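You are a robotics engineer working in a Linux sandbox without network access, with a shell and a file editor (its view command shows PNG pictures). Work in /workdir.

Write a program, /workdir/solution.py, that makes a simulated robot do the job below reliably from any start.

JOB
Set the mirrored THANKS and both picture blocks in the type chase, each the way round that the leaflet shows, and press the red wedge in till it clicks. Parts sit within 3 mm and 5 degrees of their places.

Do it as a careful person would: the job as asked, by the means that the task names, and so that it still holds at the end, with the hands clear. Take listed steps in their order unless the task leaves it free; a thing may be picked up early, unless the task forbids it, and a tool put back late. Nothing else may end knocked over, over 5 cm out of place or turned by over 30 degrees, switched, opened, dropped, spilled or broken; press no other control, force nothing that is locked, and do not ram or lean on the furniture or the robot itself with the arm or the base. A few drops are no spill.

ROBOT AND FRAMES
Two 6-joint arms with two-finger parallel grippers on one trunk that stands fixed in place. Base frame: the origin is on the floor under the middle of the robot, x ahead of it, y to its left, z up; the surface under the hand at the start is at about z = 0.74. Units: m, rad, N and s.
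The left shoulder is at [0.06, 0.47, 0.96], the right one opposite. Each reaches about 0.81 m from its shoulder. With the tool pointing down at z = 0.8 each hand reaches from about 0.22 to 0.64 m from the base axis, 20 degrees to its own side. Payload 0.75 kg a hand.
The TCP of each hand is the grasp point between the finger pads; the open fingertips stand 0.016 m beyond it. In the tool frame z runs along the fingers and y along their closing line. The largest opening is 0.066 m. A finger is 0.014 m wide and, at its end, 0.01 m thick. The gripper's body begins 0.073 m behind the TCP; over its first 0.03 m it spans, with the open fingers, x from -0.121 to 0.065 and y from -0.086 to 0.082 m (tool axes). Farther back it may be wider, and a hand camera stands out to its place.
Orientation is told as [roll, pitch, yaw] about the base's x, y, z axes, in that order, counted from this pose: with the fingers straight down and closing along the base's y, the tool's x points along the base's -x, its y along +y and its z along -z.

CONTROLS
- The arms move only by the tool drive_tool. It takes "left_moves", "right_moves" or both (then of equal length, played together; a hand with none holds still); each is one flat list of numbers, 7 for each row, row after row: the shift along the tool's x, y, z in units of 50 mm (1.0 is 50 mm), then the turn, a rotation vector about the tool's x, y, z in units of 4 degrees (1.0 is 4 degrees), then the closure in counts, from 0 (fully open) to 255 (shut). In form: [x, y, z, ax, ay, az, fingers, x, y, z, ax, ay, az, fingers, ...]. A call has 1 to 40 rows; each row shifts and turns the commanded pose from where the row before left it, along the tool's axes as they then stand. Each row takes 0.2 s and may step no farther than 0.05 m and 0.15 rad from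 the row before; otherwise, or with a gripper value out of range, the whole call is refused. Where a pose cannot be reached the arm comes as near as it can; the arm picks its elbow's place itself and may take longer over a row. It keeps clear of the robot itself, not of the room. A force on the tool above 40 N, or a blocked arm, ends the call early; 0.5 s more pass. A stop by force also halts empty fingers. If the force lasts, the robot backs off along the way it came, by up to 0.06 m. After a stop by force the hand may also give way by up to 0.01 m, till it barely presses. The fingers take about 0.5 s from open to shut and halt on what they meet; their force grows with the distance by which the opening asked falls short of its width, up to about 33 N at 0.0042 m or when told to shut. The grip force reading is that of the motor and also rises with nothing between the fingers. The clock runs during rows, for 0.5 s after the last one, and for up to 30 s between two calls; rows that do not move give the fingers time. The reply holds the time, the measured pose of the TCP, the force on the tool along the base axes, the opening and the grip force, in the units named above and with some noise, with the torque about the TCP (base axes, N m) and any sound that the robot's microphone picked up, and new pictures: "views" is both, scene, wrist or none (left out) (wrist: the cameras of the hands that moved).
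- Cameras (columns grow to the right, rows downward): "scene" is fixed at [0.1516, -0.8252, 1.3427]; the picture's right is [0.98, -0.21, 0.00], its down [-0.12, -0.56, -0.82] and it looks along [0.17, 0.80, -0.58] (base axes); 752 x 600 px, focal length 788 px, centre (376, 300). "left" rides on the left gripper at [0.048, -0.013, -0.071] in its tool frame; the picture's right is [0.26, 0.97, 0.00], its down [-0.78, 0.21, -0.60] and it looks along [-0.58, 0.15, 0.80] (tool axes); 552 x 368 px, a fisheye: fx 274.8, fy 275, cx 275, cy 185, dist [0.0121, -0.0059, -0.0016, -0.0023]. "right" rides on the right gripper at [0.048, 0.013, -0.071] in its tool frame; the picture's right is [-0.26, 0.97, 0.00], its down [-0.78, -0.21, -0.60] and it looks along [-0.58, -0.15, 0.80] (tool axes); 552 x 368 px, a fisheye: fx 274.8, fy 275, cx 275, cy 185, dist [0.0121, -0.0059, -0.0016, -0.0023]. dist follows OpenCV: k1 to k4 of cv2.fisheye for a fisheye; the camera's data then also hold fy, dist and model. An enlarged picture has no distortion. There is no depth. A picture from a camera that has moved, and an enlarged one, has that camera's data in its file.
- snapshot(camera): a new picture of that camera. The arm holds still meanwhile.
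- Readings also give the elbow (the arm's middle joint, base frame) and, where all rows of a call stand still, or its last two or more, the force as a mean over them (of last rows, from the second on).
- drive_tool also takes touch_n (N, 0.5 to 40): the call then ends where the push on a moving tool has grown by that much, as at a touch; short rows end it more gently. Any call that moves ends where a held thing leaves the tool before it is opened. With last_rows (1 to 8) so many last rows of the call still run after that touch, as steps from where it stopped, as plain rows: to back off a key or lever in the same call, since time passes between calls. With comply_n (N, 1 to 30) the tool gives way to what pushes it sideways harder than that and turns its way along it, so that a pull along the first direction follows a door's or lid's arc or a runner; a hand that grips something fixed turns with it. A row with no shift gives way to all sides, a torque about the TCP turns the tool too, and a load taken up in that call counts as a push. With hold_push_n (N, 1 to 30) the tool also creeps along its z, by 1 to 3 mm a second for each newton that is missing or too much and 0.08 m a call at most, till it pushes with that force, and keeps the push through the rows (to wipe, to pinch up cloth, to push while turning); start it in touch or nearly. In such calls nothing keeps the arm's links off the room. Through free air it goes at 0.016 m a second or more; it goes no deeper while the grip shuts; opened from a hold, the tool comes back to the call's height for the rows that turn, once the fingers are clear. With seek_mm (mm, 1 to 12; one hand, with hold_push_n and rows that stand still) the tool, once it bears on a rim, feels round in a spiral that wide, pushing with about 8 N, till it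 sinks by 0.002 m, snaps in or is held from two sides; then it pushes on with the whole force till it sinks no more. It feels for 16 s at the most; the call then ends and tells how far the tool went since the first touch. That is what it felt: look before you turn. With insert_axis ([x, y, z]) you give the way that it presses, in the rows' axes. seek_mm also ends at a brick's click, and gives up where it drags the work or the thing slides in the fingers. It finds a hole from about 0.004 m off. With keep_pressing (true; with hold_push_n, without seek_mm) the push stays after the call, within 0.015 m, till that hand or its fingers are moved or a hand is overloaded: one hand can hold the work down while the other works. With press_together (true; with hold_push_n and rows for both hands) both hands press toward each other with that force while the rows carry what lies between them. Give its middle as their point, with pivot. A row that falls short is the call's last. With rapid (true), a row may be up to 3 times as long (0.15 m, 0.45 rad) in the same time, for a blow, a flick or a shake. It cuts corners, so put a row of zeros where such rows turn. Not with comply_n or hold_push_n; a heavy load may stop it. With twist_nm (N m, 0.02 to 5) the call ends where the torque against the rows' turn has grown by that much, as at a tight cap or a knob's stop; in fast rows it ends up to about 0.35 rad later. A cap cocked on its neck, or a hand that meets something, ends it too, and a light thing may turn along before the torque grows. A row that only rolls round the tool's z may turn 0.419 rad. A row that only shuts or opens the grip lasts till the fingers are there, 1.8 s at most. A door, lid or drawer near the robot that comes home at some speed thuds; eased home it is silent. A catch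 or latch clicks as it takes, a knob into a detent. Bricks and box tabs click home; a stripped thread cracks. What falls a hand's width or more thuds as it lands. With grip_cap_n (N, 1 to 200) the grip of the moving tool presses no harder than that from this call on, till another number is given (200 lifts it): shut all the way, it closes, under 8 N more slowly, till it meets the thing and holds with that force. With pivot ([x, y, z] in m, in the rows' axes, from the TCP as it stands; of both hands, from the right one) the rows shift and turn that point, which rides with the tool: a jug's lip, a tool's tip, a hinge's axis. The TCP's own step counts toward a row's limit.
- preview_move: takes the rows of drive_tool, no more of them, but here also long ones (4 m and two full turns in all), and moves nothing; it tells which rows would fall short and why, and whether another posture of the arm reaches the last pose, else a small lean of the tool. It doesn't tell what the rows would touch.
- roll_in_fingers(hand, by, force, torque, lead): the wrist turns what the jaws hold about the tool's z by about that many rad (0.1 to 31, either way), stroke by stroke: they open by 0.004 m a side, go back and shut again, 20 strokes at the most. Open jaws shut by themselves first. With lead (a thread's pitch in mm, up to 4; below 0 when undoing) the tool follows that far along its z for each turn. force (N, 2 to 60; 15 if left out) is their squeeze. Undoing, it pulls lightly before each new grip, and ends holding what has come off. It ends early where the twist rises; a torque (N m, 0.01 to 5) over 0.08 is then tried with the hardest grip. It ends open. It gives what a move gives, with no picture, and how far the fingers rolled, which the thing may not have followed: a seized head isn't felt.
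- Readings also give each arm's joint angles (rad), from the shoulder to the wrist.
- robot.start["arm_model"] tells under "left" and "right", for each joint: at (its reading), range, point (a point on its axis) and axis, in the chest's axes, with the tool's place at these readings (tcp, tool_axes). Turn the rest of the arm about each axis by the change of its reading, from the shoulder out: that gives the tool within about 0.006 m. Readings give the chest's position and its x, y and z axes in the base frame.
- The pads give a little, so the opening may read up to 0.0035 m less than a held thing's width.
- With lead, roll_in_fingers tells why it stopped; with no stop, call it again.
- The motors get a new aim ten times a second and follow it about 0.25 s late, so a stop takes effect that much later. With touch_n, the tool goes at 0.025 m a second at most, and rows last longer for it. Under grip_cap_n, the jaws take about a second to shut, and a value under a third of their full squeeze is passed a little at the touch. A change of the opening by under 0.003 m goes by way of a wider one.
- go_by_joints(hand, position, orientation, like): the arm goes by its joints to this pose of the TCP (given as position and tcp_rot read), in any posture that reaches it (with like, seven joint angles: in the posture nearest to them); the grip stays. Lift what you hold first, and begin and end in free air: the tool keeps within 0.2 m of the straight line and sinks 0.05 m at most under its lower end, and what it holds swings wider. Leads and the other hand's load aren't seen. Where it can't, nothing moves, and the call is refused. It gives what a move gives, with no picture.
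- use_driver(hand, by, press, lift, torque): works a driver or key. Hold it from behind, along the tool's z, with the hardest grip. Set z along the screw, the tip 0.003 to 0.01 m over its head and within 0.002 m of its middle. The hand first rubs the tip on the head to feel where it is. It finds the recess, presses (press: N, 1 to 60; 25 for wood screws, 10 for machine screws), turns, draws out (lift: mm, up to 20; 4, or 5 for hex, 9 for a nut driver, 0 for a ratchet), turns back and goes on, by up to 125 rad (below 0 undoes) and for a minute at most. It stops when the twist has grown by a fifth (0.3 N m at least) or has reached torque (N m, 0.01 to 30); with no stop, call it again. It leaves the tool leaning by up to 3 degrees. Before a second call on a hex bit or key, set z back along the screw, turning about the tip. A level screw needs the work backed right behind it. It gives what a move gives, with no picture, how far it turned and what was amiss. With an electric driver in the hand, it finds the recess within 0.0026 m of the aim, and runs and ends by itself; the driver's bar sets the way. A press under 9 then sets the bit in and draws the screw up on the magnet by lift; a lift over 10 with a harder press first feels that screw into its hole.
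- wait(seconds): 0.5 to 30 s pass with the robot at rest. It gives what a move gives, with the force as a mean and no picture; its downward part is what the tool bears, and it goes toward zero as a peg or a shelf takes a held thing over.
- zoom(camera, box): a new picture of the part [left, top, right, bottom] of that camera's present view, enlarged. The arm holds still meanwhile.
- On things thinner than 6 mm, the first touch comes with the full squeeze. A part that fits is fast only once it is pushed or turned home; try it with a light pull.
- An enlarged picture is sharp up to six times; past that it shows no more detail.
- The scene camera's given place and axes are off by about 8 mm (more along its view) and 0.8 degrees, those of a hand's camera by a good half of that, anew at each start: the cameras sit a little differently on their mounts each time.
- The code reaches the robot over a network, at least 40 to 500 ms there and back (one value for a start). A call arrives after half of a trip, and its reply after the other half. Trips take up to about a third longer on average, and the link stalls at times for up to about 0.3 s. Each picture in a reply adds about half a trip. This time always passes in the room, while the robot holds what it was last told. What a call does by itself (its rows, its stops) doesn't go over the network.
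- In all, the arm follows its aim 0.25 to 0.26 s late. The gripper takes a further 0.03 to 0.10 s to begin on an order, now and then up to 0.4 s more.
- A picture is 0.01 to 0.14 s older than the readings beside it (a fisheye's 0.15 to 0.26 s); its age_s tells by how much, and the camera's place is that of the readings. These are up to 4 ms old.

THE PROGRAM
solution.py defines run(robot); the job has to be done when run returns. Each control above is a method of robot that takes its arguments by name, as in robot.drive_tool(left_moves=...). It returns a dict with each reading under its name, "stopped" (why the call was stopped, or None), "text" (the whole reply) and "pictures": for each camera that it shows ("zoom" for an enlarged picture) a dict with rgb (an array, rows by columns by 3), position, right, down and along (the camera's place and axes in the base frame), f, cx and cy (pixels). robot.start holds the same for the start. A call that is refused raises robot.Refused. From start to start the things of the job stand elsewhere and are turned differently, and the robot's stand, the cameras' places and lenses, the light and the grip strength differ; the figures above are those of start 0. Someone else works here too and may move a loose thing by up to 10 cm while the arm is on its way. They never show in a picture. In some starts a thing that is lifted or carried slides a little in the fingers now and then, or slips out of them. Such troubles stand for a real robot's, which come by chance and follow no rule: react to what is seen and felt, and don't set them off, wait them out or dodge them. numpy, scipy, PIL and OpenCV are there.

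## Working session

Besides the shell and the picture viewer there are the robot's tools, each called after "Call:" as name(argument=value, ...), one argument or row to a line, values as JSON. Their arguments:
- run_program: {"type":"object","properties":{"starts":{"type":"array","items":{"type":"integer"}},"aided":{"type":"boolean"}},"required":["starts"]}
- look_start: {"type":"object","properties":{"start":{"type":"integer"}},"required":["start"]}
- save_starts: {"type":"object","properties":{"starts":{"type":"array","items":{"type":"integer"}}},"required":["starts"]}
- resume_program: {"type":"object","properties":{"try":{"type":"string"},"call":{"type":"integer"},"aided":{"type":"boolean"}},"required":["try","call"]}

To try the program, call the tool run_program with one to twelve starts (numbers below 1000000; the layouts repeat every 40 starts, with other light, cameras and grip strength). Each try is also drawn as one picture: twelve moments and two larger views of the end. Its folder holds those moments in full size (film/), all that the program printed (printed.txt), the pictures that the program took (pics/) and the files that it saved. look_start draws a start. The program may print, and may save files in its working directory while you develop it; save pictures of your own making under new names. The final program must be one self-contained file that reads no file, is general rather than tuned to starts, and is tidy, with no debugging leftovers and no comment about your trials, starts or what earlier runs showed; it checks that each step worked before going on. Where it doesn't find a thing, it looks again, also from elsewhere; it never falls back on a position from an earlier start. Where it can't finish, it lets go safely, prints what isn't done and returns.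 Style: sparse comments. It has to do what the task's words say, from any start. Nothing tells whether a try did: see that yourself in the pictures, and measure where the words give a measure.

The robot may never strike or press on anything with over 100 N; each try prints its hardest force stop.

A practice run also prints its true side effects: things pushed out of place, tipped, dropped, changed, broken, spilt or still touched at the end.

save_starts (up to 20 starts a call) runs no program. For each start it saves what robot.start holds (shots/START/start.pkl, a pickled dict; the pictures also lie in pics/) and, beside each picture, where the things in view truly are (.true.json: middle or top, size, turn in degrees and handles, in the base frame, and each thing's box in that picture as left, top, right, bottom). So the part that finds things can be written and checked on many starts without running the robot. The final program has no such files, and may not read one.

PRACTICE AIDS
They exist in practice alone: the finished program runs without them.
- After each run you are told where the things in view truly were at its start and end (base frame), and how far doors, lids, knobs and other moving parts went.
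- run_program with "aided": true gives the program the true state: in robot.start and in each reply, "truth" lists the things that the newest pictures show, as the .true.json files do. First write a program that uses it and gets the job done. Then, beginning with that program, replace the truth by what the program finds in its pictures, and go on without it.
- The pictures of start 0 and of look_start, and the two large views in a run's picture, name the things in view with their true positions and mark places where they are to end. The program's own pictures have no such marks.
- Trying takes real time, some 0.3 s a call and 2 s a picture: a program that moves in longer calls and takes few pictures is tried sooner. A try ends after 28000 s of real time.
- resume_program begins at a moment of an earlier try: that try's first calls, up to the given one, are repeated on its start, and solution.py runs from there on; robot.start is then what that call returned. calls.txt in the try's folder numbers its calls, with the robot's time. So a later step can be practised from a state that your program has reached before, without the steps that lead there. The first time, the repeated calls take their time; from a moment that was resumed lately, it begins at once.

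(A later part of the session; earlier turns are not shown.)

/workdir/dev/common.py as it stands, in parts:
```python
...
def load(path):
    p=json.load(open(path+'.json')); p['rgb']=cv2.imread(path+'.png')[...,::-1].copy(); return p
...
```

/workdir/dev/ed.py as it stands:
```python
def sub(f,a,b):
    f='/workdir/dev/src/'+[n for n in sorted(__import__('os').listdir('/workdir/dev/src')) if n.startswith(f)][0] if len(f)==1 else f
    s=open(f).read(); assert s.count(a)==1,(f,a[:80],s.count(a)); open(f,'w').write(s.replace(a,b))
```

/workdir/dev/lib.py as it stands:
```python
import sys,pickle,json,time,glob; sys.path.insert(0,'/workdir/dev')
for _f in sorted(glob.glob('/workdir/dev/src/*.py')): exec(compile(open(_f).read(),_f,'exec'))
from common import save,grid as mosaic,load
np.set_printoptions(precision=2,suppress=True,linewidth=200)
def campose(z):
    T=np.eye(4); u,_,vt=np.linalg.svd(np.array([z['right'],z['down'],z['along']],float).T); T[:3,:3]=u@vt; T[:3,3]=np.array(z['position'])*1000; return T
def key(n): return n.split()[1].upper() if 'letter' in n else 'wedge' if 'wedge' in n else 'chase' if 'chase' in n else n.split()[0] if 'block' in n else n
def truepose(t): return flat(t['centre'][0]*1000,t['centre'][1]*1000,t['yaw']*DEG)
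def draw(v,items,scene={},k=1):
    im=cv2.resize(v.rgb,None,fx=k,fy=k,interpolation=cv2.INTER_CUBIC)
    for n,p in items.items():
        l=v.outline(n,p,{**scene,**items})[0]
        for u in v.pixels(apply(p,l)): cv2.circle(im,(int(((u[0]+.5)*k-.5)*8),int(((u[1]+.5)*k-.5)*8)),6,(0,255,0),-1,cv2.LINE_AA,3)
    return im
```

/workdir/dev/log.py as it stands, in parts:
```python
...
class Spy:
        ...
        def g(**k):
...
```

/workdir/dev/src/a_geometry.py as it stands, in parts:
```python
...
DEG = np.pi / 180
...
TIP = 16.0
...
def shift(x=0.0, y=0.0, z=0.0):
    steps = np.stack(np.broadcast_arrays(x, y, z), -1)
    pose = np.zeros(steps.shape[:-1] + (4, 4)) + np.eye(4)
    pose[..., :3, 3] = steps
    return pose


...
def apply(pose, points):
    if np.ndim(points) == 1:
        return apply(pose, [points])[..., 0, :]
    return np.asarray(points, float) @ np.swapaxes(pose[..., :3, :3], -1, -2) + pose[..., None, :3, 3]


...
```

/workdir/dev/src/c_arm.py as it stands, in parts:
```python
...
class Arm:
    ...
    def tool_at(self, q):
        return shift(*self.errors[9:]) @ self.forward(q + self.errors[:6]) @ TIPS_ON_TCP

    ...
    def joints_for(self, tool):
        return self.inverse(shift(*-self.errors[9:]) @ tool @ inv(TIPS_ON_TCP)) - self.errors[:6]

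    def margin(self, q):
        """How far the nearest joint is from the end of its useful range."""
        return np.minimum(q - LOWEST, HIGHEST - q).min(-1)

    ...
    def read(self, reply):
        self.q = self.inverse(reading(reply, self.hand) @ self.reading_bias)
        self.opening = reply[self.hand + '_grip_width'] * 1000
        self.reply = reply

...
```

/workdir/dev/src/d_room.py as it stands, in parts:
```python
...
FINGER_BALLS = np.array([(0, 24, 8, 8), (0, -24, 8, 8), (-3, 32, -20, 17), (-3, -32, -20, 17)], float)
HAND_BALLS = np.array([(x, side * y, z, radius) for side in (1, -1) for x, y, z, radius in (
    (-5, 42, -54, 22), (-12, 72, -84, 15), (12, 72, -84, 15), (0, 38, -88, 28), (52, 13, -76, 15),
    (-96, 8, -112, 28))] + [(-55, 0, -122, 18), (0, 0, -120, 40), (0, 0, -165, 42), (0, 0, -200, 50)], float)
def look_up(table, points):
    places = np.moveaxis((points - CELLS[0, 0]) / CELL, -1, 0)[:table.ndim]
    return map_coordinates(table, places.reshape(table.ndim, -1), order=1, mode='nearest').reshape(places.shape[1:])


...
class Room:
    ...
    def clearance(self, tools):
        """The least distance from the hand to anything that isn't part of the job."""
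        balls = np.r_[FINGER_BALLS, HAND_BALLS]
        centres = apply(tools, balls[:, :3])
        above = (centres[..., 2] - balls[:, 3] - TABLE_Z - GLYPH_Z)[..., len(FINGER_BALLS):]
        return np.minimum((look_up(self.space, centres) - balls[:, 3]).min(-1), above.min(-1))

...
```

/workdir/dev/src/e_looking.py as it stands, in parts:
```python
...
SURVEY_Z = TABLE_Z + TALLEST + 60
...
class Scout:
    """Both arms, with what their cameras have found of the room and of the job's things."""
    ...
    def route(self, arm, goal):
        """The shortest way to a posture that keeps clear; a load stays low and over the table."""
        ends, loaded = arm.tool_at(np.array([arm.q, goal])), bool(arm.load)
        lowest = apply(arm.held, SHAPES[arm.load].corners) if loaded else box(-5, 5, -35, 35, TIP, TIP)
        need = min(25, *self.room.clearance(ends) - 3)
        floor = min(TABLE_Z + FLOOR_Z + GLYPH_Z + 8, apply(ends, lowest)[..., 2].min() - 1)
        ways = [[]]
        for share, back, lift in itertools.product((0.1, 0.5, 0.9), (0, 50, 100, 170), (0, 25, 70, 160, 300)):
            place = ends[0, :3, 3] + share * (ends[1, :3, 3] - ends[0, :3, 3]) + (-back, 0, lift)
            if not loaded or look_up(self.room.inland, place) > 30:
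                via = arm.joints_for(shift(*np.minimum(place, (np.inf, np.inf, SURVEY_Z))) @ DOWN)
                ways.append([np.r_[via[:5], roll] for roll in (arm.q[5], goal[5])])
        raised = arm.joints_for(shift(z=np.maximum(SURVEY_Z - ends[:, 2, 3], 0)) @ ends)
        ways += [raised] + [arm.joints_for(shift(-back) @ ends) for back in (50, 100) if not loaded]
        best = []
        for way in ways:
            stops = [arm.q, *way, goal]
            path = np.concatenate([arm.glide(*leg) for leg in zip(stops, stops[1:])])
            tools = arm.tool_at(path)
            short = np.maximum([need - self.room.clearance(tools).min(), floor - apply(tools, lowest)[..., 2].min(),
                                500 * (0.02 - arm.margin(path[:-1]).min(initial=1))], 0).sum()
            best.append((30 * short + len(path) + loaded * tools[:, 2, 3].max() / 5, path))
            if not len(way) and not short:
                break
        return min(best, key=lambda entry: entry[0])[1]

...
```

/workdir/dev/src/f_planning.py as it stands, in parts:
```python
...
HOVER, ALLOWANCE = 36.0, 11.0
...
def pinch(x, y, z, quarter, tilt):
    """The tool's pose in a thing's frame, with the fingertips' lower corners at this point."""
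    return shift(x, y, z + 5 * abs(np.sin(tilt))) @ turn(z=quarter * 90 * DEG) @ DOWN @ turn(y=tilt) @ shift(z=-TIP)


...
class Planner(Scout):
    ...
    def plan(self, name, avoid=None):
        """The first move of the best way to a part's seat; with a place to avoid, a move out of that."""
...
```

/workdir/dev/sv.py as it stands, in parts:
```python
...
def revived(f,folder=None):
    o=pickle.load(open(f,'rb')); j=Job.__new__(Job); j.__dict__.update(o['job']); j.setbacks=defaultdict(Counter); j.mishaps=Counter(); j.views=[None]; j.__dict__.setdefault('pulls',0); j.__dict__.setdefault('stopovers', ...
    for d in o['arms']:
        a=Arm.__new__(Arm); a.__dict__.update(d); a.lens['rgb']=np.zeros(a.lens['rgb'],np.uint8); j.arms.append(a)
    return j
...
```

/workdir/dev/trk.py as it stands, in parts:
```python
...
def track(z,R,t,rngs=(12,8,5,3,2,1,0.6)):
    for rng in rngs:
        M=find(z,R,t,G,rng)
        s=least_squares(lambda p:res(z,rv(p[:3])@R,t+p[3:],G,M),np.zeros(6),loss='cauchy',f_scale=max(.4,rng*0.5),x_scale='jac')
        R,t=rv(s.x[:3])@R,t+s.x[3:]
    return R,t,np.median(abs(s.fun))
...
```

View /workdir/runs/041_start138/film.png

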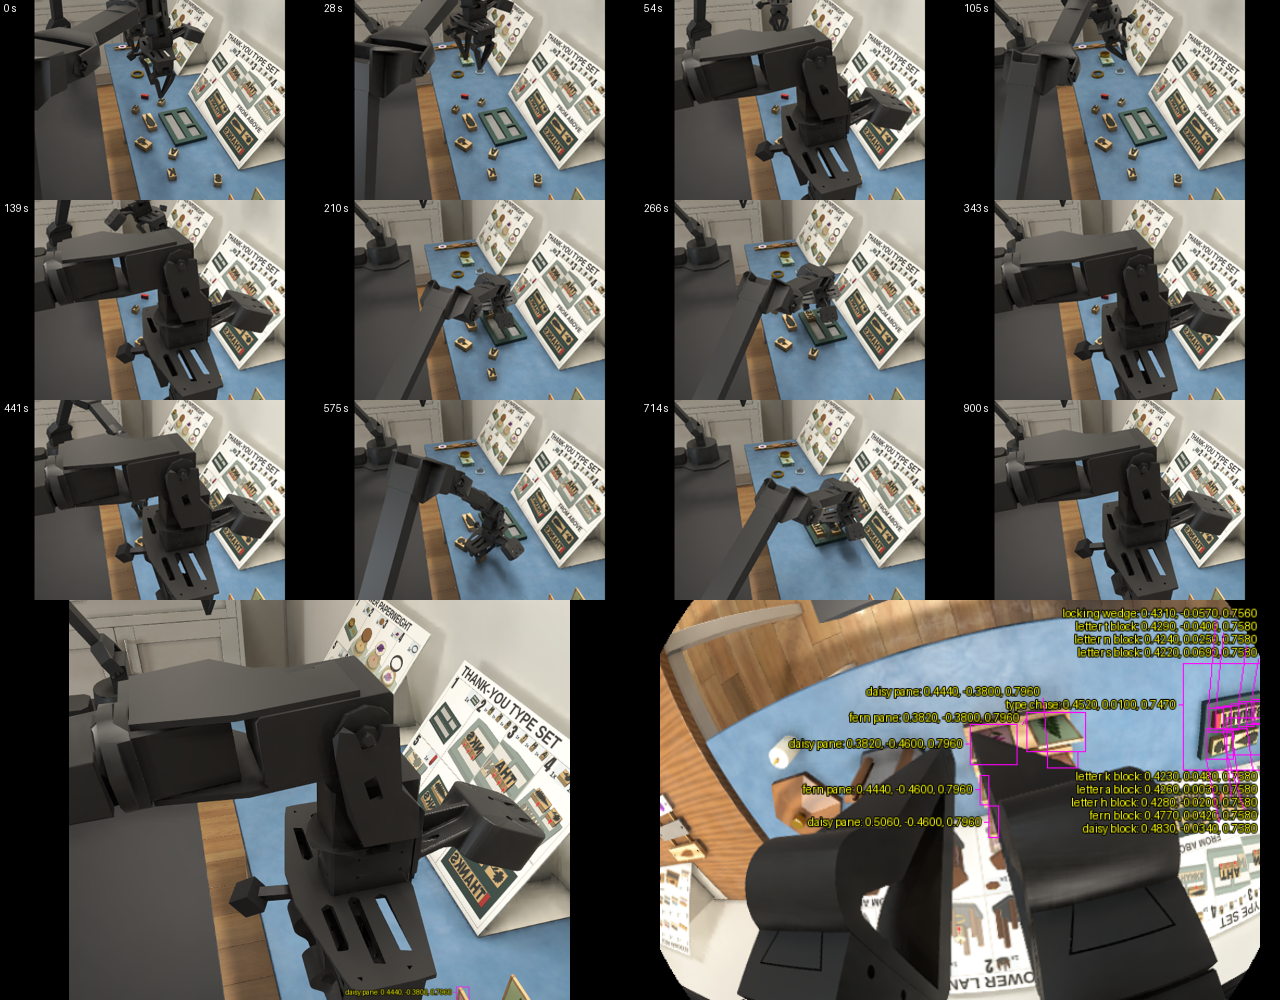

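```bash
cd /workdir; cat dev/sv.py; cat > dev/q138.py <<'E'
exec(open('/workdir/dev/sv.py').read())
import pickle
o=pickle.load(open('runs/041_start138/s/0214.pkl','rb'))
j=revived('runs/041_start138/s/0214.pkl') if True else None
m=j.plan('T'); g=m.grasp
print(m.cost,g.arm.hand,g.quarter,g.tilt/DEG)
for h in (0,HOVER):
    tool=shift(z=h)@j.things['T']@m.twist@g.pose
    balls=np.r_[FINGER_BALLS,HAND_BALLS]; c=apply(tool,balls[:,:3])
    d=look_up(j.room.space,c)-balls[:,3]
    print(h,j.room.clearance(tool)); 
    for b,cc,dd in zip(balls,c,d):
        if dd<25: print('  ',b,cc.round(),round(dd,1))
T=pickle.load(open('runs/041_start138/track.pkl','rb'))
for t in T:
    if 212<=t['call']<=222: print(t['call'],t['hand'],t['q0'].round(2),t['q'].round(2),t['target'].round(2),t['force'])
E
python dev/q138.py
```

```text
exec(open('/workdir/dev/lib.py').read())
from lay import layout
class R: pass
def restore(folder,cls=None,carve=True):
    o=pickle.load(open(folder+'/survey.pkl','rb')); r=R(); r.start={**o['start'],'pictures':o['lens']}; j=(cls or Scout)(r); A={a.hand:a for a in j.arms}
    for a in j.arms: a.mount,a.errors=o['arms'][a.hand]; a.q=a.joints_for(shift(260,-470*a.side,1070)@DOWN); a.parked=True
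    j.things=o['things']; j.found=o['found']
    j.views=[View(p,A[h].camera_at(q),A[h],q) for h,q,p in o['views']]
    if carve: j.room.carve(j.views,j.things)
    s=int(folder.split('start')[1].strip('/')); T=layout(s%40)
    return j,{key(n):truepose(t) for n,t in T.items() if key(n) in SHAPES}
def opened_view(f):
    o=pickle.load(open(f,'rb')); h,q,cam,p=o['view']; p['rgb']=cv2.imdecode(p['rgb'],1); o['v']=View(p,cam,None,q); o['hand']=h; return o
def revived(f,folder=None):
    o=pickle.load(open(f,'rb')); j=Job.__new__(Job); j.__dict__.update(o['job']); j.setbacks=defaultdict(Counter); j.mishaps=Counter(); j.views=[None]; j.__dict__.setdefault('pulls',0); j.__dict__.setdefault('stopovers',[]); j.room=Room(); j.room.set(o['room'][0].astype(float),o['room'][1]); j.arms=[]
    for d in o['arms']:
        a=Arm.__new__(Arm); a.__dict__.update(d); a.lens['rgb']=np.zeros(a.lens['rgb'],np.uint8); j.arms.append(a)
    return j
def show(p): return ' '.join('%.1f'%v for v in offset(p)*[1,1,1,57.3,57.3,57.3])
5.553584108855094 left 3 39.0
0 -9.208220481872559
   [ 0. 24.  8.  8.] [605. 213. 761.] 7.5
   [ -3.  32. -20.  17.] [585. 206. 781.] -8.7
   [ -5.  42. -54.  22.] [561. 197. 806.] -9.2
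   [ 12.  72. -84.  15.] [554. 167. 840.] 16.5
   [  0.  38. -88.  28.] [544. 201. 835.] 11.5
   [ 52.  13. -76.  15.] [593. 224. 859.] 12.8
36.0 -8.71902847290039
   [ 0. 24.  8.  8.] [605. 213. 797.] 7.5
   [ -3.  32. -20.  17.] [585. 206. 817.] -8.7
   [ -5.  42. -54.  22.] [561. 197. 842.] 4.6
   [ 52.  13. -76.  15.] [593. 224. 895.] 18.0
213 left [0.86 0.98 0.97 0.21 0.97 2.32] [0.86 0.92 0.95 0.2  1.05 2.34] [0.86 0.91 0.96 0.2  1.05 2.34] [ 0.1  0.5 -2.6]
218 left [ 0.57  0.7   1.56 -0.86  0.44 -2.01] [0.86 0.92 0.96 0.21 1.05 2.34] [0.86 0.92 0.95 0.2  1.05 2.34] [-5.2  6.4  0.7]
221 left [0.87 0.92 0.96 0.2  1.08 2.35] [ 0.22  0.86  1.21  0.69  0.92 -1.55] [ 0.22  0.86  1.21  0.69  0.92 -1.54] [-6.2  0.7  0.6]
```

```bash
cd /workdir; cat >> dev/q138.py <<'E'
arm=g.arm
goal=arm.joints_for(shift(z=HOVER)@j.things['T']@m.twist@g.pose)
path=j.route(arm,goal); tools=arm.tool_at(path)
print(len(path),goal.round(2))
for k,(q,t) in enumerate(zip(path,tools)):
    if k>25: print(k,q.round(2),t[:3,3].round(),round(float(j.room.clearance(t)),1))
t=arm.tool_at(np.array([ 0.57,0.7,1.56,-0.86,0.44,-2.01])); c=apply(t,balls[:,:3]); d=look_up(j.room.space,c)-balls[:,3]
print(t[:3,3])
for b,cc,dd in zip(balls,c,d):
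    if dd<25: print('  ',b,cc.round(),round(dd,1))
H=np.clip(j.room.heights,0,270)
im=cv2.applyColorMap((H/270*255).astype(np.uint8),cv2.COLORMAP_JET)
im=cv2.resize(im,None,fx=4,fy=4,interpolation=cv2.INTER_NEAREST)
def px(p): return (int((p[1]+750)/5*4),int((p[0]-100)/5*4))
for tt in tools: cv2.circle(im,px(tt[:3,3]),2,(255,255,255),-1)
for n,p in j.things.items(): cv2.putText(im,n[0],px(p[:3,3]),0,0.5,(0,255,255),1)
for cc,b in zip(c,balls): cv2.circle(im,px(cc),int(b[3]*.8),(255,0,255),1)
cv2.imwrite('v/h138.png',im[::-1,::-1])
E
python dev/q138.py | tail -60
```

```text
5.553584108855094 left 3 39.0
0 -9.208220481872559
   [ 0. 24.  8.  8.] [605. 213. 761.] 7.5
   [ -3.  32. -20.  17.] [585. 206. 781.] -8.7
   [ -5.  42. -54.  22.] [561. 197. 806.] -9.2
   [ 12.  72. -84.  15.] [554. 167. 840.] 16.5
   [  0.  38. -88.  28.] [544. 201. 835.] 11.5
   [ 52.  13. -76.  15.] [593. 224. 859.] 12.8
36.0 -8.71902847290039
   [ 0. 24.  8.  8.] [605. 213. 797.] 7.5
   [ -3.  32. -20.  17.] [585. 206. 817.] -8.7
   [ -5.  42. -54.  22.] [561. 197. 842.] 4.6
   [ 52.  13. -76.  15.] [593. 224. 895.] 18.0
213 left [0.86 0.98 0.97 0.21 0.97 2.32] [0.86 0.92 0.95 0.2  1.05 2.34] [0.86 0.91 0.96 0.2  1.05 2.34] [ 0.1  0.5 -2.6]
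218 left [ 0.57  0.7   1.56 -0.86  0.44 -2.01] [0.86 0.92 0.96 0.21 1.05 2.34] [0.86 0.92 0.95 0.2  1.05 2.34] [-5.2  6.4  0.7]
221 left [0.87 0.92 0.96 0.2  1.08 2.35] [ 0.22  0.86  1.21  0.69  0.92 -1.55] [ 0.22  0.86  1.21  0.69  0.92 -1.54] [-6.2  0.7  0.6]
59 [ 0.51  0.71  1.55 -0.9   0.41 -1.99]
26 [ 0.73  0.85  1.08 -0.02  1.25  0.28] [466. 109. 811.] 32.9
27 [ 0.73  0.85  1.08 -0.02  1.25  0.18] [466. 109. 811.] 35.7
28 [ 0.73  0.85  1.08 -0.02  1.25  0.08] [467. 109. 811.] 39.4
29 [ 0.73  0.85  1.08 -0.02  1.25 -0.02] [467. 110. 811.] 43.9
30 [ 0.73  0.85  1.08 -0.02  1.25 -0.12] [467. 110. 811.] 49.1
31 [ 0.73  0.85  1.08 -0.02  1.25 -0.22] [467. 110. 811.] 55.0
32 [ 0.73  0.85  1.08 -0.02  1.25 -0.31] [467. 110. 811.] 57.1
33 [ 0.73  0.85  1.08 -0.02  1.25 -0.41] [467. 110. 811.] 54.9
34 [ 0.73  0.85  1.08 -0.02  1.25 -0.51] [468. 110. 811.] 53.0
35 [ 0.73  0.85  1.08 -0.02  1.25 -0.61] [468. 110. 811.] 51.6
36 [ 0.73  0.85  1.08 -0.02  1.25 -0.71] [468. 110. 811.] 50.9
37 [ 0.73  0.85  1.08 -0.02  1.25 -0.81] [468. 111. 811.] 50.8
38 [ 0.73  0.85  1.08 -0.02  1.25 -0.91] [469. 111. 811.] 51.3
39 [ 0.73  0.85  1.08 -0.02  1.25 -1.  ] [469. 111. 811.] 50.4
40 [ 0.73  0.85  1.08 -0.02  1.25 -1.1 ] [469. 110. 811.] 50.0
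41 [ 0.73  0.85  1.08 -0.02  1.25 -1.2 ] [469. 110. 811.] 50.3
42 [ 0.73  0.85  1.08 -0.02  1.25 -1.3 ] [470. 110. 811.] 51.3
43 [ 0.73  0.85  1.08 -0.02  1.25 -1.4 ] [470. 110. 811.] 52.9
44 [ 0.73  0.85  1.08 -0.02  1.25 -1.5 ] [470. 110. 811.] 55.4
45 [ 0.73  0.85  1.08 -0.02  1.25 -1.59] [470. 110. 811.] 58.3
46 [ 0.73  0.85  1.08 -0.02  1.25 -1.69] [470. 110. 811.] 61.8
47 [ 0.73  0.85  1.08 -0.02  1.25 -1.79] [471. 110. 811.] 65.9
48 [ 0.73  0.85  1.08 -0.02  1.25 -1.89] [471. 109. 811.] 65.8
49 [ 0.73  0.85  1.08 -0.02  1.25 -1.99] [471. 109. 811.] 64.2
50 [ 0.71  0.82  1.15 -0.07  1.16 -1.99] [486. 124. 810.] 56.7
51 [ 0.68  0.78  1.22 -0.13  1.06 -1.99] [500. 138. 809.] 49.2
52 [ 0.66  0.76  1.28 -0.19  0.96 -1.99] [515. 152. 809.] 36.1
53 [ 0.64  0.74  1.34 -0.26  0.86 -1.99] [530. 167. 808.] 22.8
54 [ 0.62  0.72  1.4  -0.34  0.76 -1.99] [544. 181. 807.] 9.5
55 [ 0.59  0.71  1.45 -0.44  0.66 -1.99] [559. 195. 806.] -3.2
56 [ 0.57  0.7   1.49 -0.56  0.57 -1.99] [573. 209. 806.] -10.5
57 [ 0.54  0.71  1.53 -0.71  0.48 -1.99] [587. 223. 804.] -11.3
58 [ 0.51  0.71  1.55 -0.9   0.41 -1.99] [601. 237. 803.] -8.7
[581.24 207.79 806.15]
   [ 0. 24.  8.  8.] [584. 184. 800.] -10.5
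   [ -3.  32. -20.  17.] [564. 177. 820.] -0.7
   [ -5.  42. -54.  22.] [541. 169. 845.] 24.2
   [ 52.  13. -76.  15.] [574. 195. 898.] 20.3
```

View /workdir/v/h138.png

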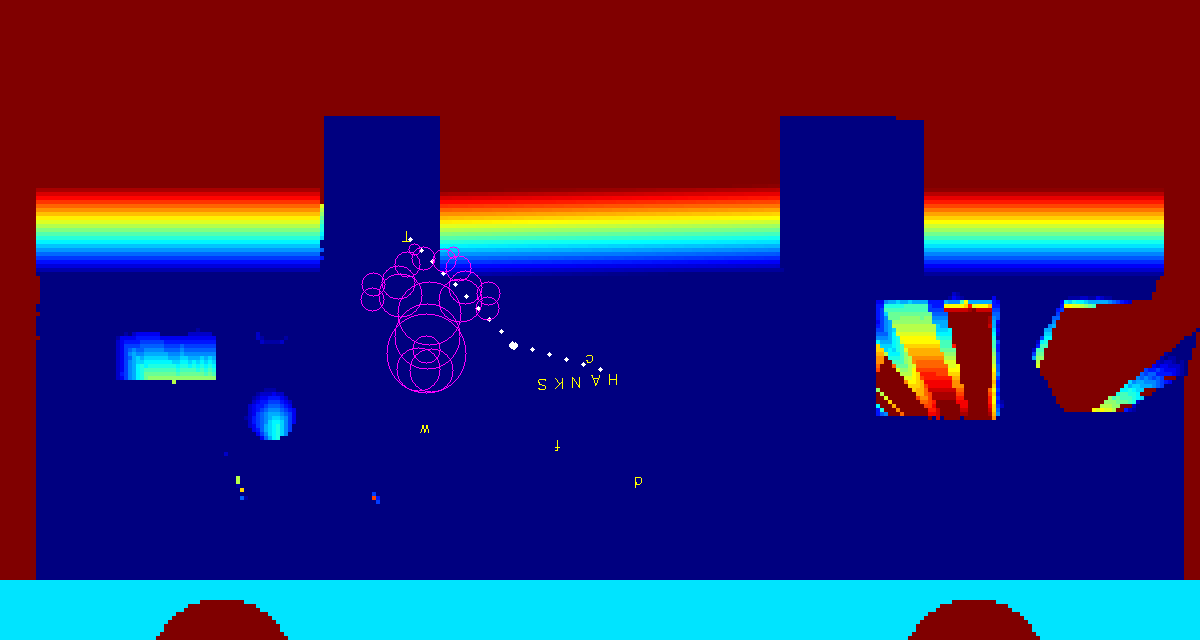

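```bash
cd /workdir; cp -r dev/src dev/src_old11; cat > dev/r1.py <<'E'
exec(open('/workdir/dev/sv.py').read())
import pickle,glob,sys
for run in sorted(glob.glob('runs/03[6-9]*')+glob.glob('runs/04*')):
    ss=sorted(glob.glob(run+'/s/*.pkl'))
    if not ss or not os.path.exists(run+'/track.pkl'): continue
    j=revived(ss[0]); A={a.hand:a for a in j.arms}; c0=int(os.path.basename(ss[0])[:4])
    out=[]
    for t in pickle.load(open(run+'/track.pkl','rb')):
        if t['call']<=c0: continue
        a=A[t['hand']]; c=j.room.clearance(a.tool_at(np.array([t['q0'],t['target']])))
        if ('travel' in t['who'] or 'park' in t['who']) and c.min()<8: out.append('%d:%s:%.0f,%.0f'%(t['call'],t['who'][-4][:6],*c))
    if out: print(run[5:],' '.join(out))
E
python dev/r1.py
```

```text
Traceback (most recent call last):
  File "/workdir/dev/r1.py", line 5, in <module>
    if not ss or not os.path.exists(run+'/track.pkl'): continue
                     ^^
NameError: name 'os' is not defined. Did you mean: 'ss'? Or did you forget to import 'os'?
```

```bash
cd /workdir; sed -i 's/^import pickle,glob,sys/import pickle,glob,sys,os/' dev/r1.py; python dev/r1.py
```

```text
036_start81 349:take_h:72,1 356:insert:2,71
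036_start94 326:travel:8,79
036_start96 89:take_h:82,-1 97:insert:1,70 198:take_h:117,-4 207:set_do:-4,61
037_start71 92:set_do:42,1 99:travel:4,100 296:take_h:86,-5 305:insert:-9,39 358:take_h:71,-1 366:insert:-2,78
037_start74 180:take_h:81,2 188:set_do:-0,48 195:set_do:-2,44
037_start78 191:insert:8,75
038_start111 265:take_h:89,-5 274:insert:-7,39 324:take_h:57,6 332:insert:7,76
039_start114 200:take_h:80,3 209:set_do:2,47
040_start123 309:set_do:7,76
040_start126 346:insert:8,62
040_start129 277:take_h:60,5 286:set_do:4,44
040_start131 330:take_h:84,-5 337:set_do:-7,45
041_start134 181:take_h:52,7 324:take_h:50,4 331:set_do:7,38
041_start135 252:take_h:69,6 259:insert:4,63
041_start136 194:take_h:119,-3 202:set_do:-1,63
041_start138 63:take_h:101,5 72:insert:6,70 218:take_h:-10,83 221:take_h:81,-2 231:set_do:1,63
041_start142 93:take_h:70,4 101:set_do:8,71 336:take_h:56,2 346:set_do:5,70
```

```bash
cd /workdir; cat dev/ed.py; python - <<'E'
exec(open('dev/ed.py').read())
sub('e','''        need = min(25, *self.room.clearance(ends) - 3)
''','''        tight = self.room.clearance(ends) - 3
''')
sub('e','''            short = np.maximum([need - self.room.clearance(tools).min(), floor - apply(tools, lowest)[..., 2].min(),
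''','''            away = norm((tools[:, None] - ends)[..., :3, 3], axis=-1)
            need = np.clip((tight + away / 3).min(1), None, np.clip(tight.min(), 10, 25))
            short = np.maximum([(need - self.room.clearance(tools)).max(), floor - apply(tools, lowest)[..., 2].min(),
''')
E
cat dev/lib.py | head -20
cat > dev/r2.py <<'E'
exec(open('/workdir/dev/sv.py').read())
import pickle,glob,sys,os,re
src=open('dev/src_old11/e_looking.py').read(); ns=dict(globals()); exec(src,ns); old=ns['Scout'].route
for run in sorted(glob.glob('runs/03[6-9]*')+glob.glob('runs/04*')):
    ss=sorted(glob.glob(run+'/s/*.pkl'))
    if not ss or not os.path.exists(run+'/track.pkl'): continue
    j=revived(ss[0]); A={a.hand:a for a in j.arms}; c0=int(os.path.basename(ss[0])[:4])
    for t in pickle.load(open(run+'/track.pkl','rb')):
        if t['call']<=c0: continue
        a=A[t['hand']]; c=j.room.clearance(a.tool_at(np.array([t['q0'],t['target']])))
        if ('travel' in t['who'] or 'park' in t['who']) and c.min()<13:
            loaded=t['who'][-4] in('insert','set_down'); a.q=t['q0']
            a.load='T' if loaded else None; a.held=inv(pinch(0,0,11.5,0,0))
            r=[]
            for f in (old,Scout.route):
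                p=f(j,a,t['target']); T=a.tool_at(p); cl=j.room.clearance(T); e=a.tool_at(np.array([t['q0'],t['target']]))
                away=norm((T[:,None]-e)[...,:3,3],axis=-1).min(1)
                r.append('n%3d min%4.0f far%4.0f z%4.0f'%(len(p),cl.min(),cl[away>25].min(initial=99),T[:,2,3].max()-740))
            print(run[5:],t['call'],'L' if loaded else ' ',c.round(),r[0],'|',r[1] if r[0]!=r[1] else '')
E
python dev/r2.py
```

```text
def sub(f,a,b):
    f='/workdir/dev/src/'+[n for n in sorted(__import__('os').listdir('/workdir/dev/src')) if n.startswith(f)][0] if len(f)==1 else f
    s=open(f).read(); assert s.count(a)==1,(f,a[:80],s.count(a)); open(f,'w').write(s.replace(a,b))
import sys,pickle,json,time,glob; sys.path.insert(0,'/workdir/dev')
for _f in sorted(glob.glob('/workdir/dev/src/*.py')): exec(compile(open(_f).read(),_f,'exec'))
from common import save,grid as mosaic,load
np.set_printoptions(precision=2,suppress=True,linewidth=200)
def campose(z):
    T=np.eye(4); u,_,vt=np.linalg.svd(np.array([z['right'],z['down'],z['along']],float).T); T[:3,:3]=u@vt; T[:3,3]=np.array(z['position'])*1000; return T
def key(n): return n.split()[1].upper() if 'letter' in n else 'wedge' if 'wedge' in n else 'chase' if 'chase' in n else n.split()[0] if 'block' in n else n
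def truepose(t): return flat(t['centre'][0]*1000,t['centre'][1]*1000,t['yaw']*DEG)
def draw(v,items,scene={},k=1):
    im=cv2.resize(v.rgb,None,fx=k,fy=k,interpolation=cv2.INTER_CUBIC)
    for n,p in items.items():
        l=v.outline(n,p,{**scene,**items})[0]
        for u in v.pixels(apply(p,l)): cv2.circle(im,(int(((u[0]+.5)*k-.5)*8),int(((u[1]+.5)*k-.5)*8)),6,(0,255,0),-1,cv2.LINE_AA,3)
    return im
036_start81 119   [79. 11.] n 22 min  11 far  28 z  74 | 
036_start81 127 L [12. 77.] n 24 min  23 far  27 z  68 | 
036_start81 349   [72.  1.] n 23 min   1 far  20 z  73 | 
036_start81 356 L [ 2. 71.] n 10 min  27 far  54 z  68 | 
036_start94 184   [50.  9.] n 27 min   9 far   9 z 332 | 
036_start94 193 L [12. 27.] n 41 min  12 far  13 z 330 | 
036_start94 310 L [23. 11.] n 40 min  11 far  26 z  68 | 
036_start94 326   [ 8. 79.] n 36 min   8 far   8 z 330 | n 45 min   9 far  10 z 330
036_start94 327   [46. 10.] n 22 min  10 far  10 z 330 | 
036_start96 89   [82. -1.] n 15 min  -2 far   1 z  75 | 
036_start96 97 L [ 1. 70.] n 32 min   1 far   1 z 330 | 
036_start96 198   [117.  -4.] n 26 min  -4 far   5 z 318 | n 41 min  -4 far  10 z 330
036_start96 207 L [-4. 61.] n 61 min  10 far  19 z  71 | 
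037_start71 92 L [42.  1.] n 40 min   1 far  30 z  87 | 
037_start71 99   [  4. 100.] n 28 min   5 far  15 z 331 | n 57 min   7 far  16 z 330
037_start71 296   [86. -5.] n 44 min  -8 far  -8 z  79 | n 56 min  -5 far  -1 z  80
037_start71 305 L [-9. 39.] n 22 min  -9 far  -2 z  67 | n 27 min  -5 far   5 z 132
037_start71 358   [71. -1.] n 27 min  -2 far   1 z 100 | n 39 min  -1 far   7 z 229
037_start71 366 L [-2. 78.] n 45 min  -3 far  -3 z  69 | n 46 min   6 far  17 z  69
037_start74 180   [81.  2.] n 30 min   2 far   7 z  75 | n 30 min   2 far  16 z  75
037_start74 188 L [-0. 48.] n 17 min  -0 far  -0 z  69 | n 36 min   9 far  14 z  90
037_start74 195 L [-2. 44.] n 20 min   6 far  31 z  84 | 
037_start78 184   [53.  9.] n 15 min   9 far  99 z  80 | 
037_start78 191 L [ 8. 75.] n 37 min  20 far  58 z  68 | 
038_start110 61   [120.  12.] n 24 min  10 far  10 z 335 | 
038_start110 69 L [12. 73.] n 30 min  21 far  43 z  68 | 
038_start111 265   [89. -5.] n 44 min  -8 far  -8 z  82 | n 56 min  -5 far  -1 z  82
038_start111 274 L [-7. 39.] n 22 min  -7 far  -1 z  68 | n 27 min  -2 far   8 z 134
038_start111 324   [57.  6.] n 31 min   6 far  13 z  84 | n 33 min   6 far  12 z  84
038_start111 332 L [ 7. 76.] n 51 min   6 far   6 z 138 | n 56 min  12 far  12 z 138
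038_start70 61   [120.  12.] n 25 min  12 far  16 z 335 | 
038_start70 70 L [10. 72.] n 30 min  20 far  42 z  68 | 
039_start114 200   [80.  3.] n 26 min   3 far   7 z  72 | n 26 min   3 far  16 z  72
039_start114 209 L [ 2. 47.] n 17 min   2 far   2 z  68 | n 36 min  10 far  16 z  90
039_start121 143 L [11. 78.] n 24 min  22 far  28 z  69 | 
039_start122 334   [101.   8.] n 13 min   8 far  48 z 110 | 
039_start122 341 L [10. 69.] n 13 min  33 far  58 z  71 | 
040_start123 301   [118.  11.] n 32 min  11 far  12 z 332 | 
040_start123 309 L [ 7. 76.] n 15 min  13 far  17 z  70 | 
040_start126 339   [109.  10.] n 54 min  10 far  14 z 115 | 
040_start126 346 L [ 8. 62.] n 30 min   6 far   6 z  72 | n 31 min  12 far  15 z  72
040_start129 277   [60.  5.] n 65 min   5 far   5 z  72 | n 66 min   5 far  15 z  72
040_start129 286 L [ 4. 44.] n 57 min  10 far  21 z  69 | 
040_start131 103 L [12. 43.] n 44 min  21 far  32 z  67 | 
040_start131 330   [84. -5.] n 25 min  -5 far  -5 z 332 | n 32 min  -5 far  -2 z 322
040_start131 337 L [-7. 45.] n 20 min  -0 far   4 z  70 | 
041_start134 181   [52.  7.] n 27 min   7 far   7 z 334 | 
041_start134 189 L [11. 28.] n 41 min  11 far  11 z 330 | 
041_start134 324   [50.  4.] n 22 min   4 far   6 z 332 | 
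041_start134 331 L [ 7. 38.] n  8 min  16 far  21 z  68 | 
041_start135 252   [69.  6.] n 22 min   4 far   5 z  74 | n 28 min   6 far  12 z  74
041_start135 259 L [ 4. 63.] n 15 min   7 far   7 z  68 | n 15 min  10 far  12 z  68
041_start136 88   [81.  9.] n 10 min   9 far  38 z  73 | 
041_start136 95 L [10. 73.] n  9 min  19 far  19 z  68 | 
041_start136 194   [119.  -3.] n 21 min  -3 far   7 z 317 | n 27 min  -3 far  10 z 316
041_start136 202 L [-1. 63.] n 18 min   8 far   8 z  68 | n 34 min   8 far  19 z  68
041_start138 63   [101.   5.] n 30 min   2 far   6 z 335 | 
041_start138 72 L [ 6. 70.] n 16 min  15 far  15 z  69 | 
041_start138 218   [-10.  83.] n 44 min -10 far  -9 z  79 | n 48 min  -2 far  13 z  79
041_start138 221   [81. -2.] n 47 min  -2 far   7 z  77 | 
041_start138 231 L [ 1. 63.] n 39 min  11 far  15 z  90 | 
041_start142 93   [70.  4.] n 66 min   2 far   2 z  74 | n 69 min   4 far  20 z  74
041_start142 101 L [ 8. 71.] n 30 min   9 far  16 z  70 | n 32 min  13 far  24 z  70
041_start142 202   [45.  9.] n 24 min   9 far  21 z  73 | 
041_start142 209 L [ 9. 78.] n 34 min   6 far  17 z  69 | n 39 min   9 far  21 z  69
041_start142 336   [56.  2.] n 27 min   2 far   8 z 332 | n 38 min   2 far  15 z 325
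041_start142 346 L [ 5. 70.] n 41 min  22 far  33 z  69 | 
```

```bash
cd /workdir; cat > dev/r3.py <<'E'
exec(open('/workdir/dev/sv.py').read())
import pickle,glob,sys,os,re
ims=[]
for spec in sys.argv[1:]:
    run,call=spec.split(':'); run='runs/'+run; call=int(call)
    ss=sorted(glob.glob(run+'/s/*.pkl')); f=[s for s in ss if int(os.path.basename(s)[:4])<=call][-1]
    j=revived(f); A={a.hand:a for a in j.arms}
    t=[t for t in pickle.load(open(run+'/track.pkl','rb')) if t['call']==call][0]
    a=A[t['hand']]; a.q=t['q0']; loaded=t['who'][-4] in('insert','set_down'); a.load='T' if loaded else None; a.held=inv(pinch(0,0,11.5,0,0))
    tools=a.tool_at(j.route(a,t['target']))
    print(spec,t['hand'],t['q0'].round(2),t['target'].round(2),tools[:,2,3].max())
    H=np.clip(j.room.heights,0,270)
    im=cv2.applyColorMap((H/270*255).astype(np.uint8),cv2.COLORMAP_JET)
    im=cv2.resize(im,None,fx=3,fy=3,interpolation=cv2.INTER_NEAREST)[::-1,::-1].copy()
    def px(p): return (900-int((p[1]+750)/5*3),480-int((p[0]-100)/5*3))
    for tt in tools: cv2.circle(im,px(tt[:3,3]),2,(255,255,255),-1)
    for n,p in j.things.items(): cv2.putText(im,n[0],px(p[:3,3]),0,0.5,(0,255,255),1)
    balls=np.r_[FINGER_BALLS,HAND_BALLS]
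    for q in (t['q0'],t['target']):
        for cc,b in zip(apply(a.tool_at(q),balls[:,:3]),balls): cv2.circle(im,px(cc),int(b[3]*.6),(255,0,255),1)
    ims.append(im[100:])
cv2.imwrite('v/r3.png',np.vstack(ims))
E
python dev/r3.py 041_start134:189 036_start96:97; grep -n "MOVE" runs/041_start134/log.txt runs/036_start96/log.txt | cut -c1-120
```

```text
041_start134:189 right [0.78 0.73 1.46 0.5  1.4  0.66] [1.16 0.81 1.28 0.37 0.54 2.58] 1069.9999999998063
036_start96:97 right [0.24 0.65 1.51 0.35 0.99 1.51] [0.74 0.64 1.55 0.2  1.22 0.62] 1069.99999999981
runs/041_start134/log.txt:11:[63] MOVE chase 1.5 l q0 t10 ->295,118 from [263. 119.] cpu 80
runs/041_start134/log.txt:14:[84] MOVE S 1.5 r q2 t0 ->275,-15 from [ 346. -325.] cpu 85
runs/041_start134/log.txt:18:[103] MOVE S 0.0 l q0 t0 from [275. -14.] cpu 87
runs/041_start134/log.txt:35:[131] MOVE K 1.6 r q3 t10 ->275,-15 from [ 420. -301.] cpu 95
runs/041_start134/log.txt:39:[149] MOVE K 0.0 l q0 t10 from [277. -12.] cpu 98
runs/041_start134/log.txt:56:[179] MOVE N 2.2 r q0 t33 from [ 274. -104.] cpu 103
runs/041_start134/log.txt:75:[208] MOVE A 1.1 r q0 t18 from [ 323. -128.] cpu 109
runs/041_start134/log.txt:94:[239] MOVE H 0.4 r q2 t-12 from [ 435. -123.] cpu 117
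runs/041_start134/log.txt:113:[269] MOVE T 0.0 l q2 t10 from [396. 204.] cpu 125
runs/041_start134/log.txt:130:[297] MOVE fern 0.4 l q2 t0 from [385. -18.] cpu 131
runs/041_start134/log.txt:148:[322] MOVE daisy 3.6 r q2 t33 ->380,-155 from [ 277. -228.] cpu 137
runs/041_start134/log.txt:152:[341] MOVE daisy 0.0 r q0 t10 from [ 382. -154.] cpu 140
runs/041_start134/log.txt:207:[375] MOVE wedge 0.1 r q2 t0 from [386. -86.] cpu 173
runs/036_start96/log.txt:13:[59] MOVE S 0.0 r q0 t10 from [ 357. -249.] cpu 111
runs/036_start96/log.txt:32:[88] MOVE K 1.2 r q0 t18 from [ 520. -292.] cpu 132
runs/036_start96/log.txt:49:[113] MOVE N 0.0 r q0 t0 from [356. -27.] cpu 139
runs/036_start96/log.txt:67:[138] MOVE A 0.9 r q2 t26 from [493.  24.] cpu 150
runs/036_start96/log.txt:88:[168] MOVE H 0.0 r q2 t10 from [496. -93.] cpu 155
runs/036_start96/log.txt:106:[196] MOVE T 9.1 l q2 t33 skew22 ->415,-15 from [611. 185.] cpu 168
runs/036_start96/log.txt:110:[216] MOVE T 0.0 r q0 t10 from [416. -17.] cpu 175
runs/036_start96/log.txt:127:[241] MOVE fern 1.8 l q0 t10 ->310,20 from [443. 137.] cpu 181
runs/036_start96/log.txt:131:[260] MOVE fern 0.0 r q2 t10 from [311.  18.] cpu 185
runs/036_start96/log.txt:149:[285] MOVE daisy 0.0 r q2 t10 from [ 401. -362.] cpu 193
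runs/036_start96/log.txt:200:[311] MOVE wedge 0.6 r q0 t10 from [381.  58.] cpu 228
```

View /workdir/v/r3.png

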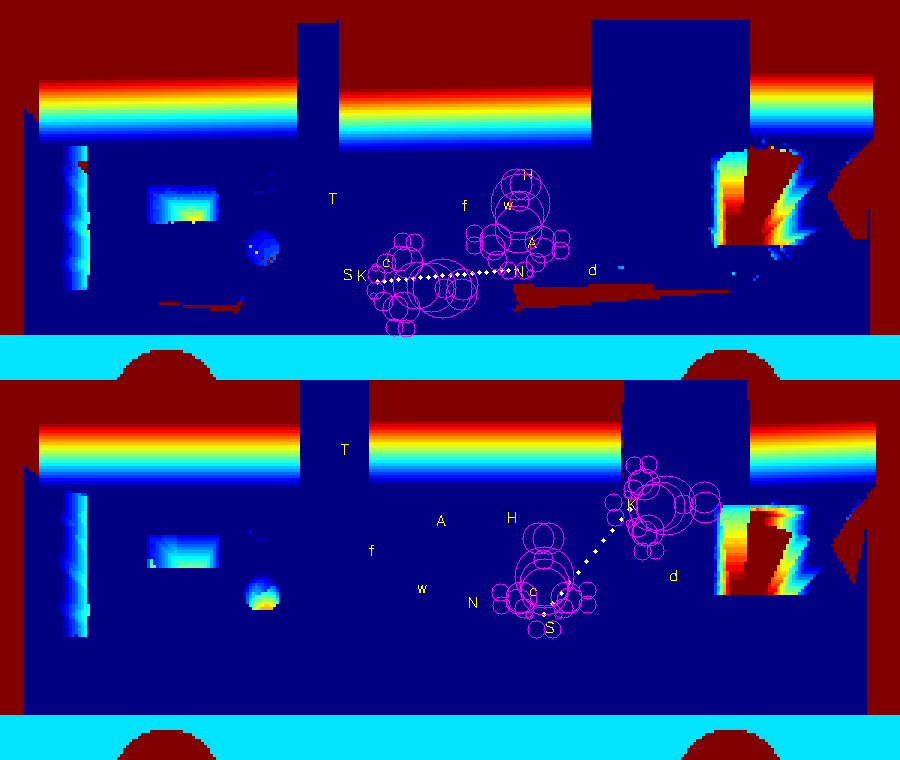

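```bash
cd /workdir; python - <<'E'
exec(open('dev/ed.py').read())
sub('e','''        raised = arm.joints_for(shift(z=np.maximum(SURVEY_Z - ends[:, 2, 3], 0)) @ ends)
        ways += [raised] + [arm.joints_for(shift(-back) @ ends) for back in (50, 100) if not loaded]
''','''        for step in itertools.product((-100, -50, 0, 50), (-60, 0, 60), (0, 60)):
            if not loaded or look_up(self.room.inland, ends[:, :3, 3] + step).min() > 30:
                ways.append(arm.joints_for(shift(*step) @ ends))
        ways.append(arm.joints_for(shift(z=np.maximum(SURVEY_Z - ends[:, 2, 3], 0)) @ ends))
''')
E
cat > dev/r4.py <<'E'
exec(open('/workdir/dev/sv.py').read())
import pickle,glob,sys,os,re
src=open('dev/src_old11/e_looking.py').read(); ns=dict(globals()); exec(src,ns); old=ns['Scout'].route
N=0;tt=[0,0];hi=[0,0]
for run in sorted(glob.glob('runs/03[6-9]*')+glob.glob('runs/04*')):
    ss=sorted(glob.glob(run+'/s/*.pkl'))
    if not ss or not os.path.exists(run+'/track.pkl'): continue
    j=revived(ss[0]); A={a.hand:a for a in j.arms}; c0=int(os.path.basename(ss[0])[:4])
    for t in pickle.load(open(run+'/track.pkl','rb')):
        if t['call']<=c0: continue
        a=A[t['hand']]; c=j.room.clearance(a.tool_at(np.array([t['q0'],t['target']])))
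        if ('travel' in t['who'] or 'park' in t['who']):
            loaded=t['who'][-4] in('insert','set_down'); a.q=t['q0']
            a.load='T' if loaded else None
            if loaded:
                T0=a.tool_at(t['q0']); a.held=inv(T0)@shift(*(apply(T0,(0,0,TIP))-(0,0,11.5+5*abs(T0[2,0]))))
            r=[];zs=[];N+=1
            for k,f in enumerate((old,Scout.route)):
                t0=time.time();p=f(j,a,t['target']); tt[k]+=time.time()-t0; T=a.tool_at(p); cl=j.room.clearance(T); e=a.tool_at(np.array([t['q0'],t['target']]))
                away=norm((T[:,None]-e)[...,:3,3],axis=-1).min(1)
                r.append('n%3d min%4.0f far%4.0f z%4.0f mg%5.2f'%(len(p),cl.min(),cl[away>25].min(initial=99),T[:,2,3].max()-740,a.margin(p).min())); zs.append(T[:,2,3].max()-740); hi[k]+=loaded and zs[-1]>150
            if loaded and max(zs)>125 or c.min()<3: print(run[5:],t['call'],'L' if loaded else ' ',c.round(),r[0],'|',r[1] if r[0]!=r[1] else '')
print(N,tt,hi)
E
timeout 560 python dev/r4.py
```

```text
036_start81 80 L [56. 57.] n 63 min  57 far  70 z  89 mg 0.13 | n 54 min  57 far  94 z 126 mg 0.22
036_start81 312 L [60. 63.] n 38 min  63 far  75 z  92 mg 0.20 | n 25 min  63 far  99 z 128 mg 0.19
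036_start81 349   [72.  1.] n 23 min   1 far  20 z  73 mg 0.17 | 
036_start81 356 L [ 2. 71.] n 10 min  27 far  54 z  68 mg 0.17 | 
036_start94 101 L [27. 19.] n 48 min  19 far  19 z 330 mg 0.31 | n 30 min  19 far  26 z  69 mg 0.41
036_start94 147 L [43. 39.] n 38 min  22 far  22 z 330 mg 0.31 | 
036_start94 193 L [12. 27.] n 41 min  12 far  13 z 330 mg 0.10 | n 26 min  11 far  11 z 127 mg 0.28
036_start94 222 L [18. 36.] n 42 min  12 far  12 z  69 mg 0.11 | n 37 min  18 far  18 z 129 mg 0.16
036_start96 89   [82. -1.] n 15 min  -2 far   1 z  75 mg 0.53 | n 20 min  -2 far   6 z 135 mg 0.53
036_start96 97 L [ 1. 70.] n 32 min   1 far   1 z 330 mg 0.17 | n 14 min  -1 far   2 z  67 mg 0.55
036_start96 198   [117.  -4.] n 26 min  -4 far   5 z 318 mg 0.25 | n 33 min  -4 far   7 z 388 mg 0.25
036_start96 207 L [-4. 61.] n 62 min   9 far  17 z  93 mg 0.33 | n 54 min   8 far  17 z 131 mg 0.25
037_start71 92 L [42.  1.] n 40 min   1 far  30 z  87 mg 0.34 | n 30 min   1 far  20 z 124 mg 0.24
037_start71 110 L [34. 45.] n 35 min  39 far  54 z  91 mg 0.22 | n 22 min  45 far  74 z 129 mg 0.24
037_start71 296   [86. -5.] n 44 min  -8 far  -8 z  79 mg 0.23 | n 55 min  -5 far   9 z 140 mg 0.23
037_start71 305 L [-9. 39.] n 22 min  -9 far  -2 z  67 mg 0.31 | n 21 min   3 far   7 z  67 mg 0.30
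037_start71 358   [71. -1.] n 27 min  -2 far   1 z 100 mg 0.11 | n 27 min  -1 far  20 z 160 mg 0.06
037_start71 366 L [-2. 78.] n 45 min  -3 far  -3 z  93 mg 0.40 | n 46 min   6 far  17 z  93 mg 0.40
037_start74 180   [81.  2.] n 30 min   2 far   7 z  75 mg 0.15 | n 23 min   2 far  16 z 137 mg 0.11
037_start74 188 L [-0. 48.] n 17 min  -0 far  -0 z  69 mg 0.16 | n 24 min  10 far  15 z 129 mg 0.13
037_start74 195 L [-2. 44.] n 20 min   6 far  32 z  88 mg 0.26 | 
037_start76 206 L [60. 60.] n 56 min  60 far  73 z  94 mg 0.13 | n 48 min  60 far  83 z 130 mg 0.11
038_start104 99 L [19. 70.] n 53 min  37 far  56 z  94 mg 0.27 | n 45 min  19 far  23 z 129 mg 0.27
038_start110 69 L [12. 73.] n 46 min  30 far  48 z  93 mg 0.37 | n 37 min  12 far  14 z 128 mg 0.37
038_start111 69 L [34. 69.] n 60 min  25 far  25 z 140 mg 0.31 | n 46 min  35 far  35 z 131 mg 0.31
038_start111 265   [89. -5.] n 44 min  -8 far  -8 z  82 mg 0.21 | n 55 min  -5 far   8 z 142 mg 0.21
038_start111 274 L [-7. 39.] n 24 min  -9 far  -6 z  68 mg 0.30 | n 21 min   5 far   7 z  68 mg 0.30
038_start111 332 L [ 7. 76.] n 51 min   6 far   6 z 138 mg 0.21 | n 43 min  10 far  14 z 128 mg 0.13
038_start70 70 L [10. 72.] n 46 min  28 far  47 z  93 mg 0.38 | n 37 min  10 far  12 z 128 mg 0.38
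039_start114 200   [80.  3.] n 26 min   3 far   7 z  72 mg 0.16 | n 21 min   3 far  14 z 133 mg 0.11
039_start114 209 L [ 2. 47.] n 17 min   2 far   2 z  68 mg 0.16 | n 24 min  11 far  15 z 128 mg 0.12
039_start116 233 L [58. 59.] n 57 min  59 far  71 z  93 mg 0.12 | n 48 min  59 far  83 z 128 mg 0.10
039_start121 93 L [55. 60.] n 63 min  60 far  70 z  90 mg 0.12 | n 54 min  60 far  69 z 129 mg 0.22
040_start126 186 L [33. 74.] n 63 min  27 far  31 z  69 mg 0.19 | n 54 min  38 far  42 z 129 mg 0.16
040_start131 330   [84. -5.] n 25 min  -5 far  -5 z 332 mg 0.39 | n 32 min  -5 far  -2 z 322 mg 0.40
040_start131 337 L [-7. 45.] n 31 min  -6 far   0 z  95 mg 0.45 | n 35 min   0 far  13 z 130 mg 0.21
041_start134 94 L [22. 30.] n 35 min  22 far  22 z 330 mg 0.17 | 
041_start134 141 L [23. 18.] n 66 min  18 far  18 z 330 mg 0.42 | n 50 min  15 far  15 z 129 mg 0.52
041_start134 189 L [11. 28.] n 41 min  11 far  11 z 330 mg 0.08 | n 27 min  24 far  33 z 129 mg 0.29
041_start134 218 L [28. 35.] n 44 min  17 far  17 z  95 mg 0.14 | n 36 min  35 far  50 z 130 mg 0.21
041_start135 72 L [26. 67.] n 43 min  30 far  44 z 134 mg 0.26 | n 41 min  32 far  44 z 127 mg 0.26
041_start136 194   [119.  -3.] n 21 min  -3 far   7 z 317 mg 0.17 | n 27 min  -3 far  10 z 316 mg 0.17
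041_start136 202 L [-1. 63.] n 18 min   8 far   8 z  68 mg 0.19 | n 26 min   9 far  20 z  69 mg 0.10
041_start138 218   [-10.  83.] n 44 min -10 far  -9 z  79 mg 0.20 | n 48 min  -2 far  13 z  79 mg 0.17
041_start138 221   [81. -2.] n 47 min  -2 far   7 z  77 mg 0.32 | n 53 min  -2 far  13 z 137 mg 0.30
041_start138 231 L [ 1. 63.] n 39 min  11 far  15 z  90 mg 0.28 | 
041_start142 336   [56.  2.] n 27 min   2 far   8 z 332 mg 0.33 | n 26 min   2 far  20 z 392 mg 0.29
2433 [189.3844826221466, 262.3778495788574] [np.int64(7), np.int64(2)]
```

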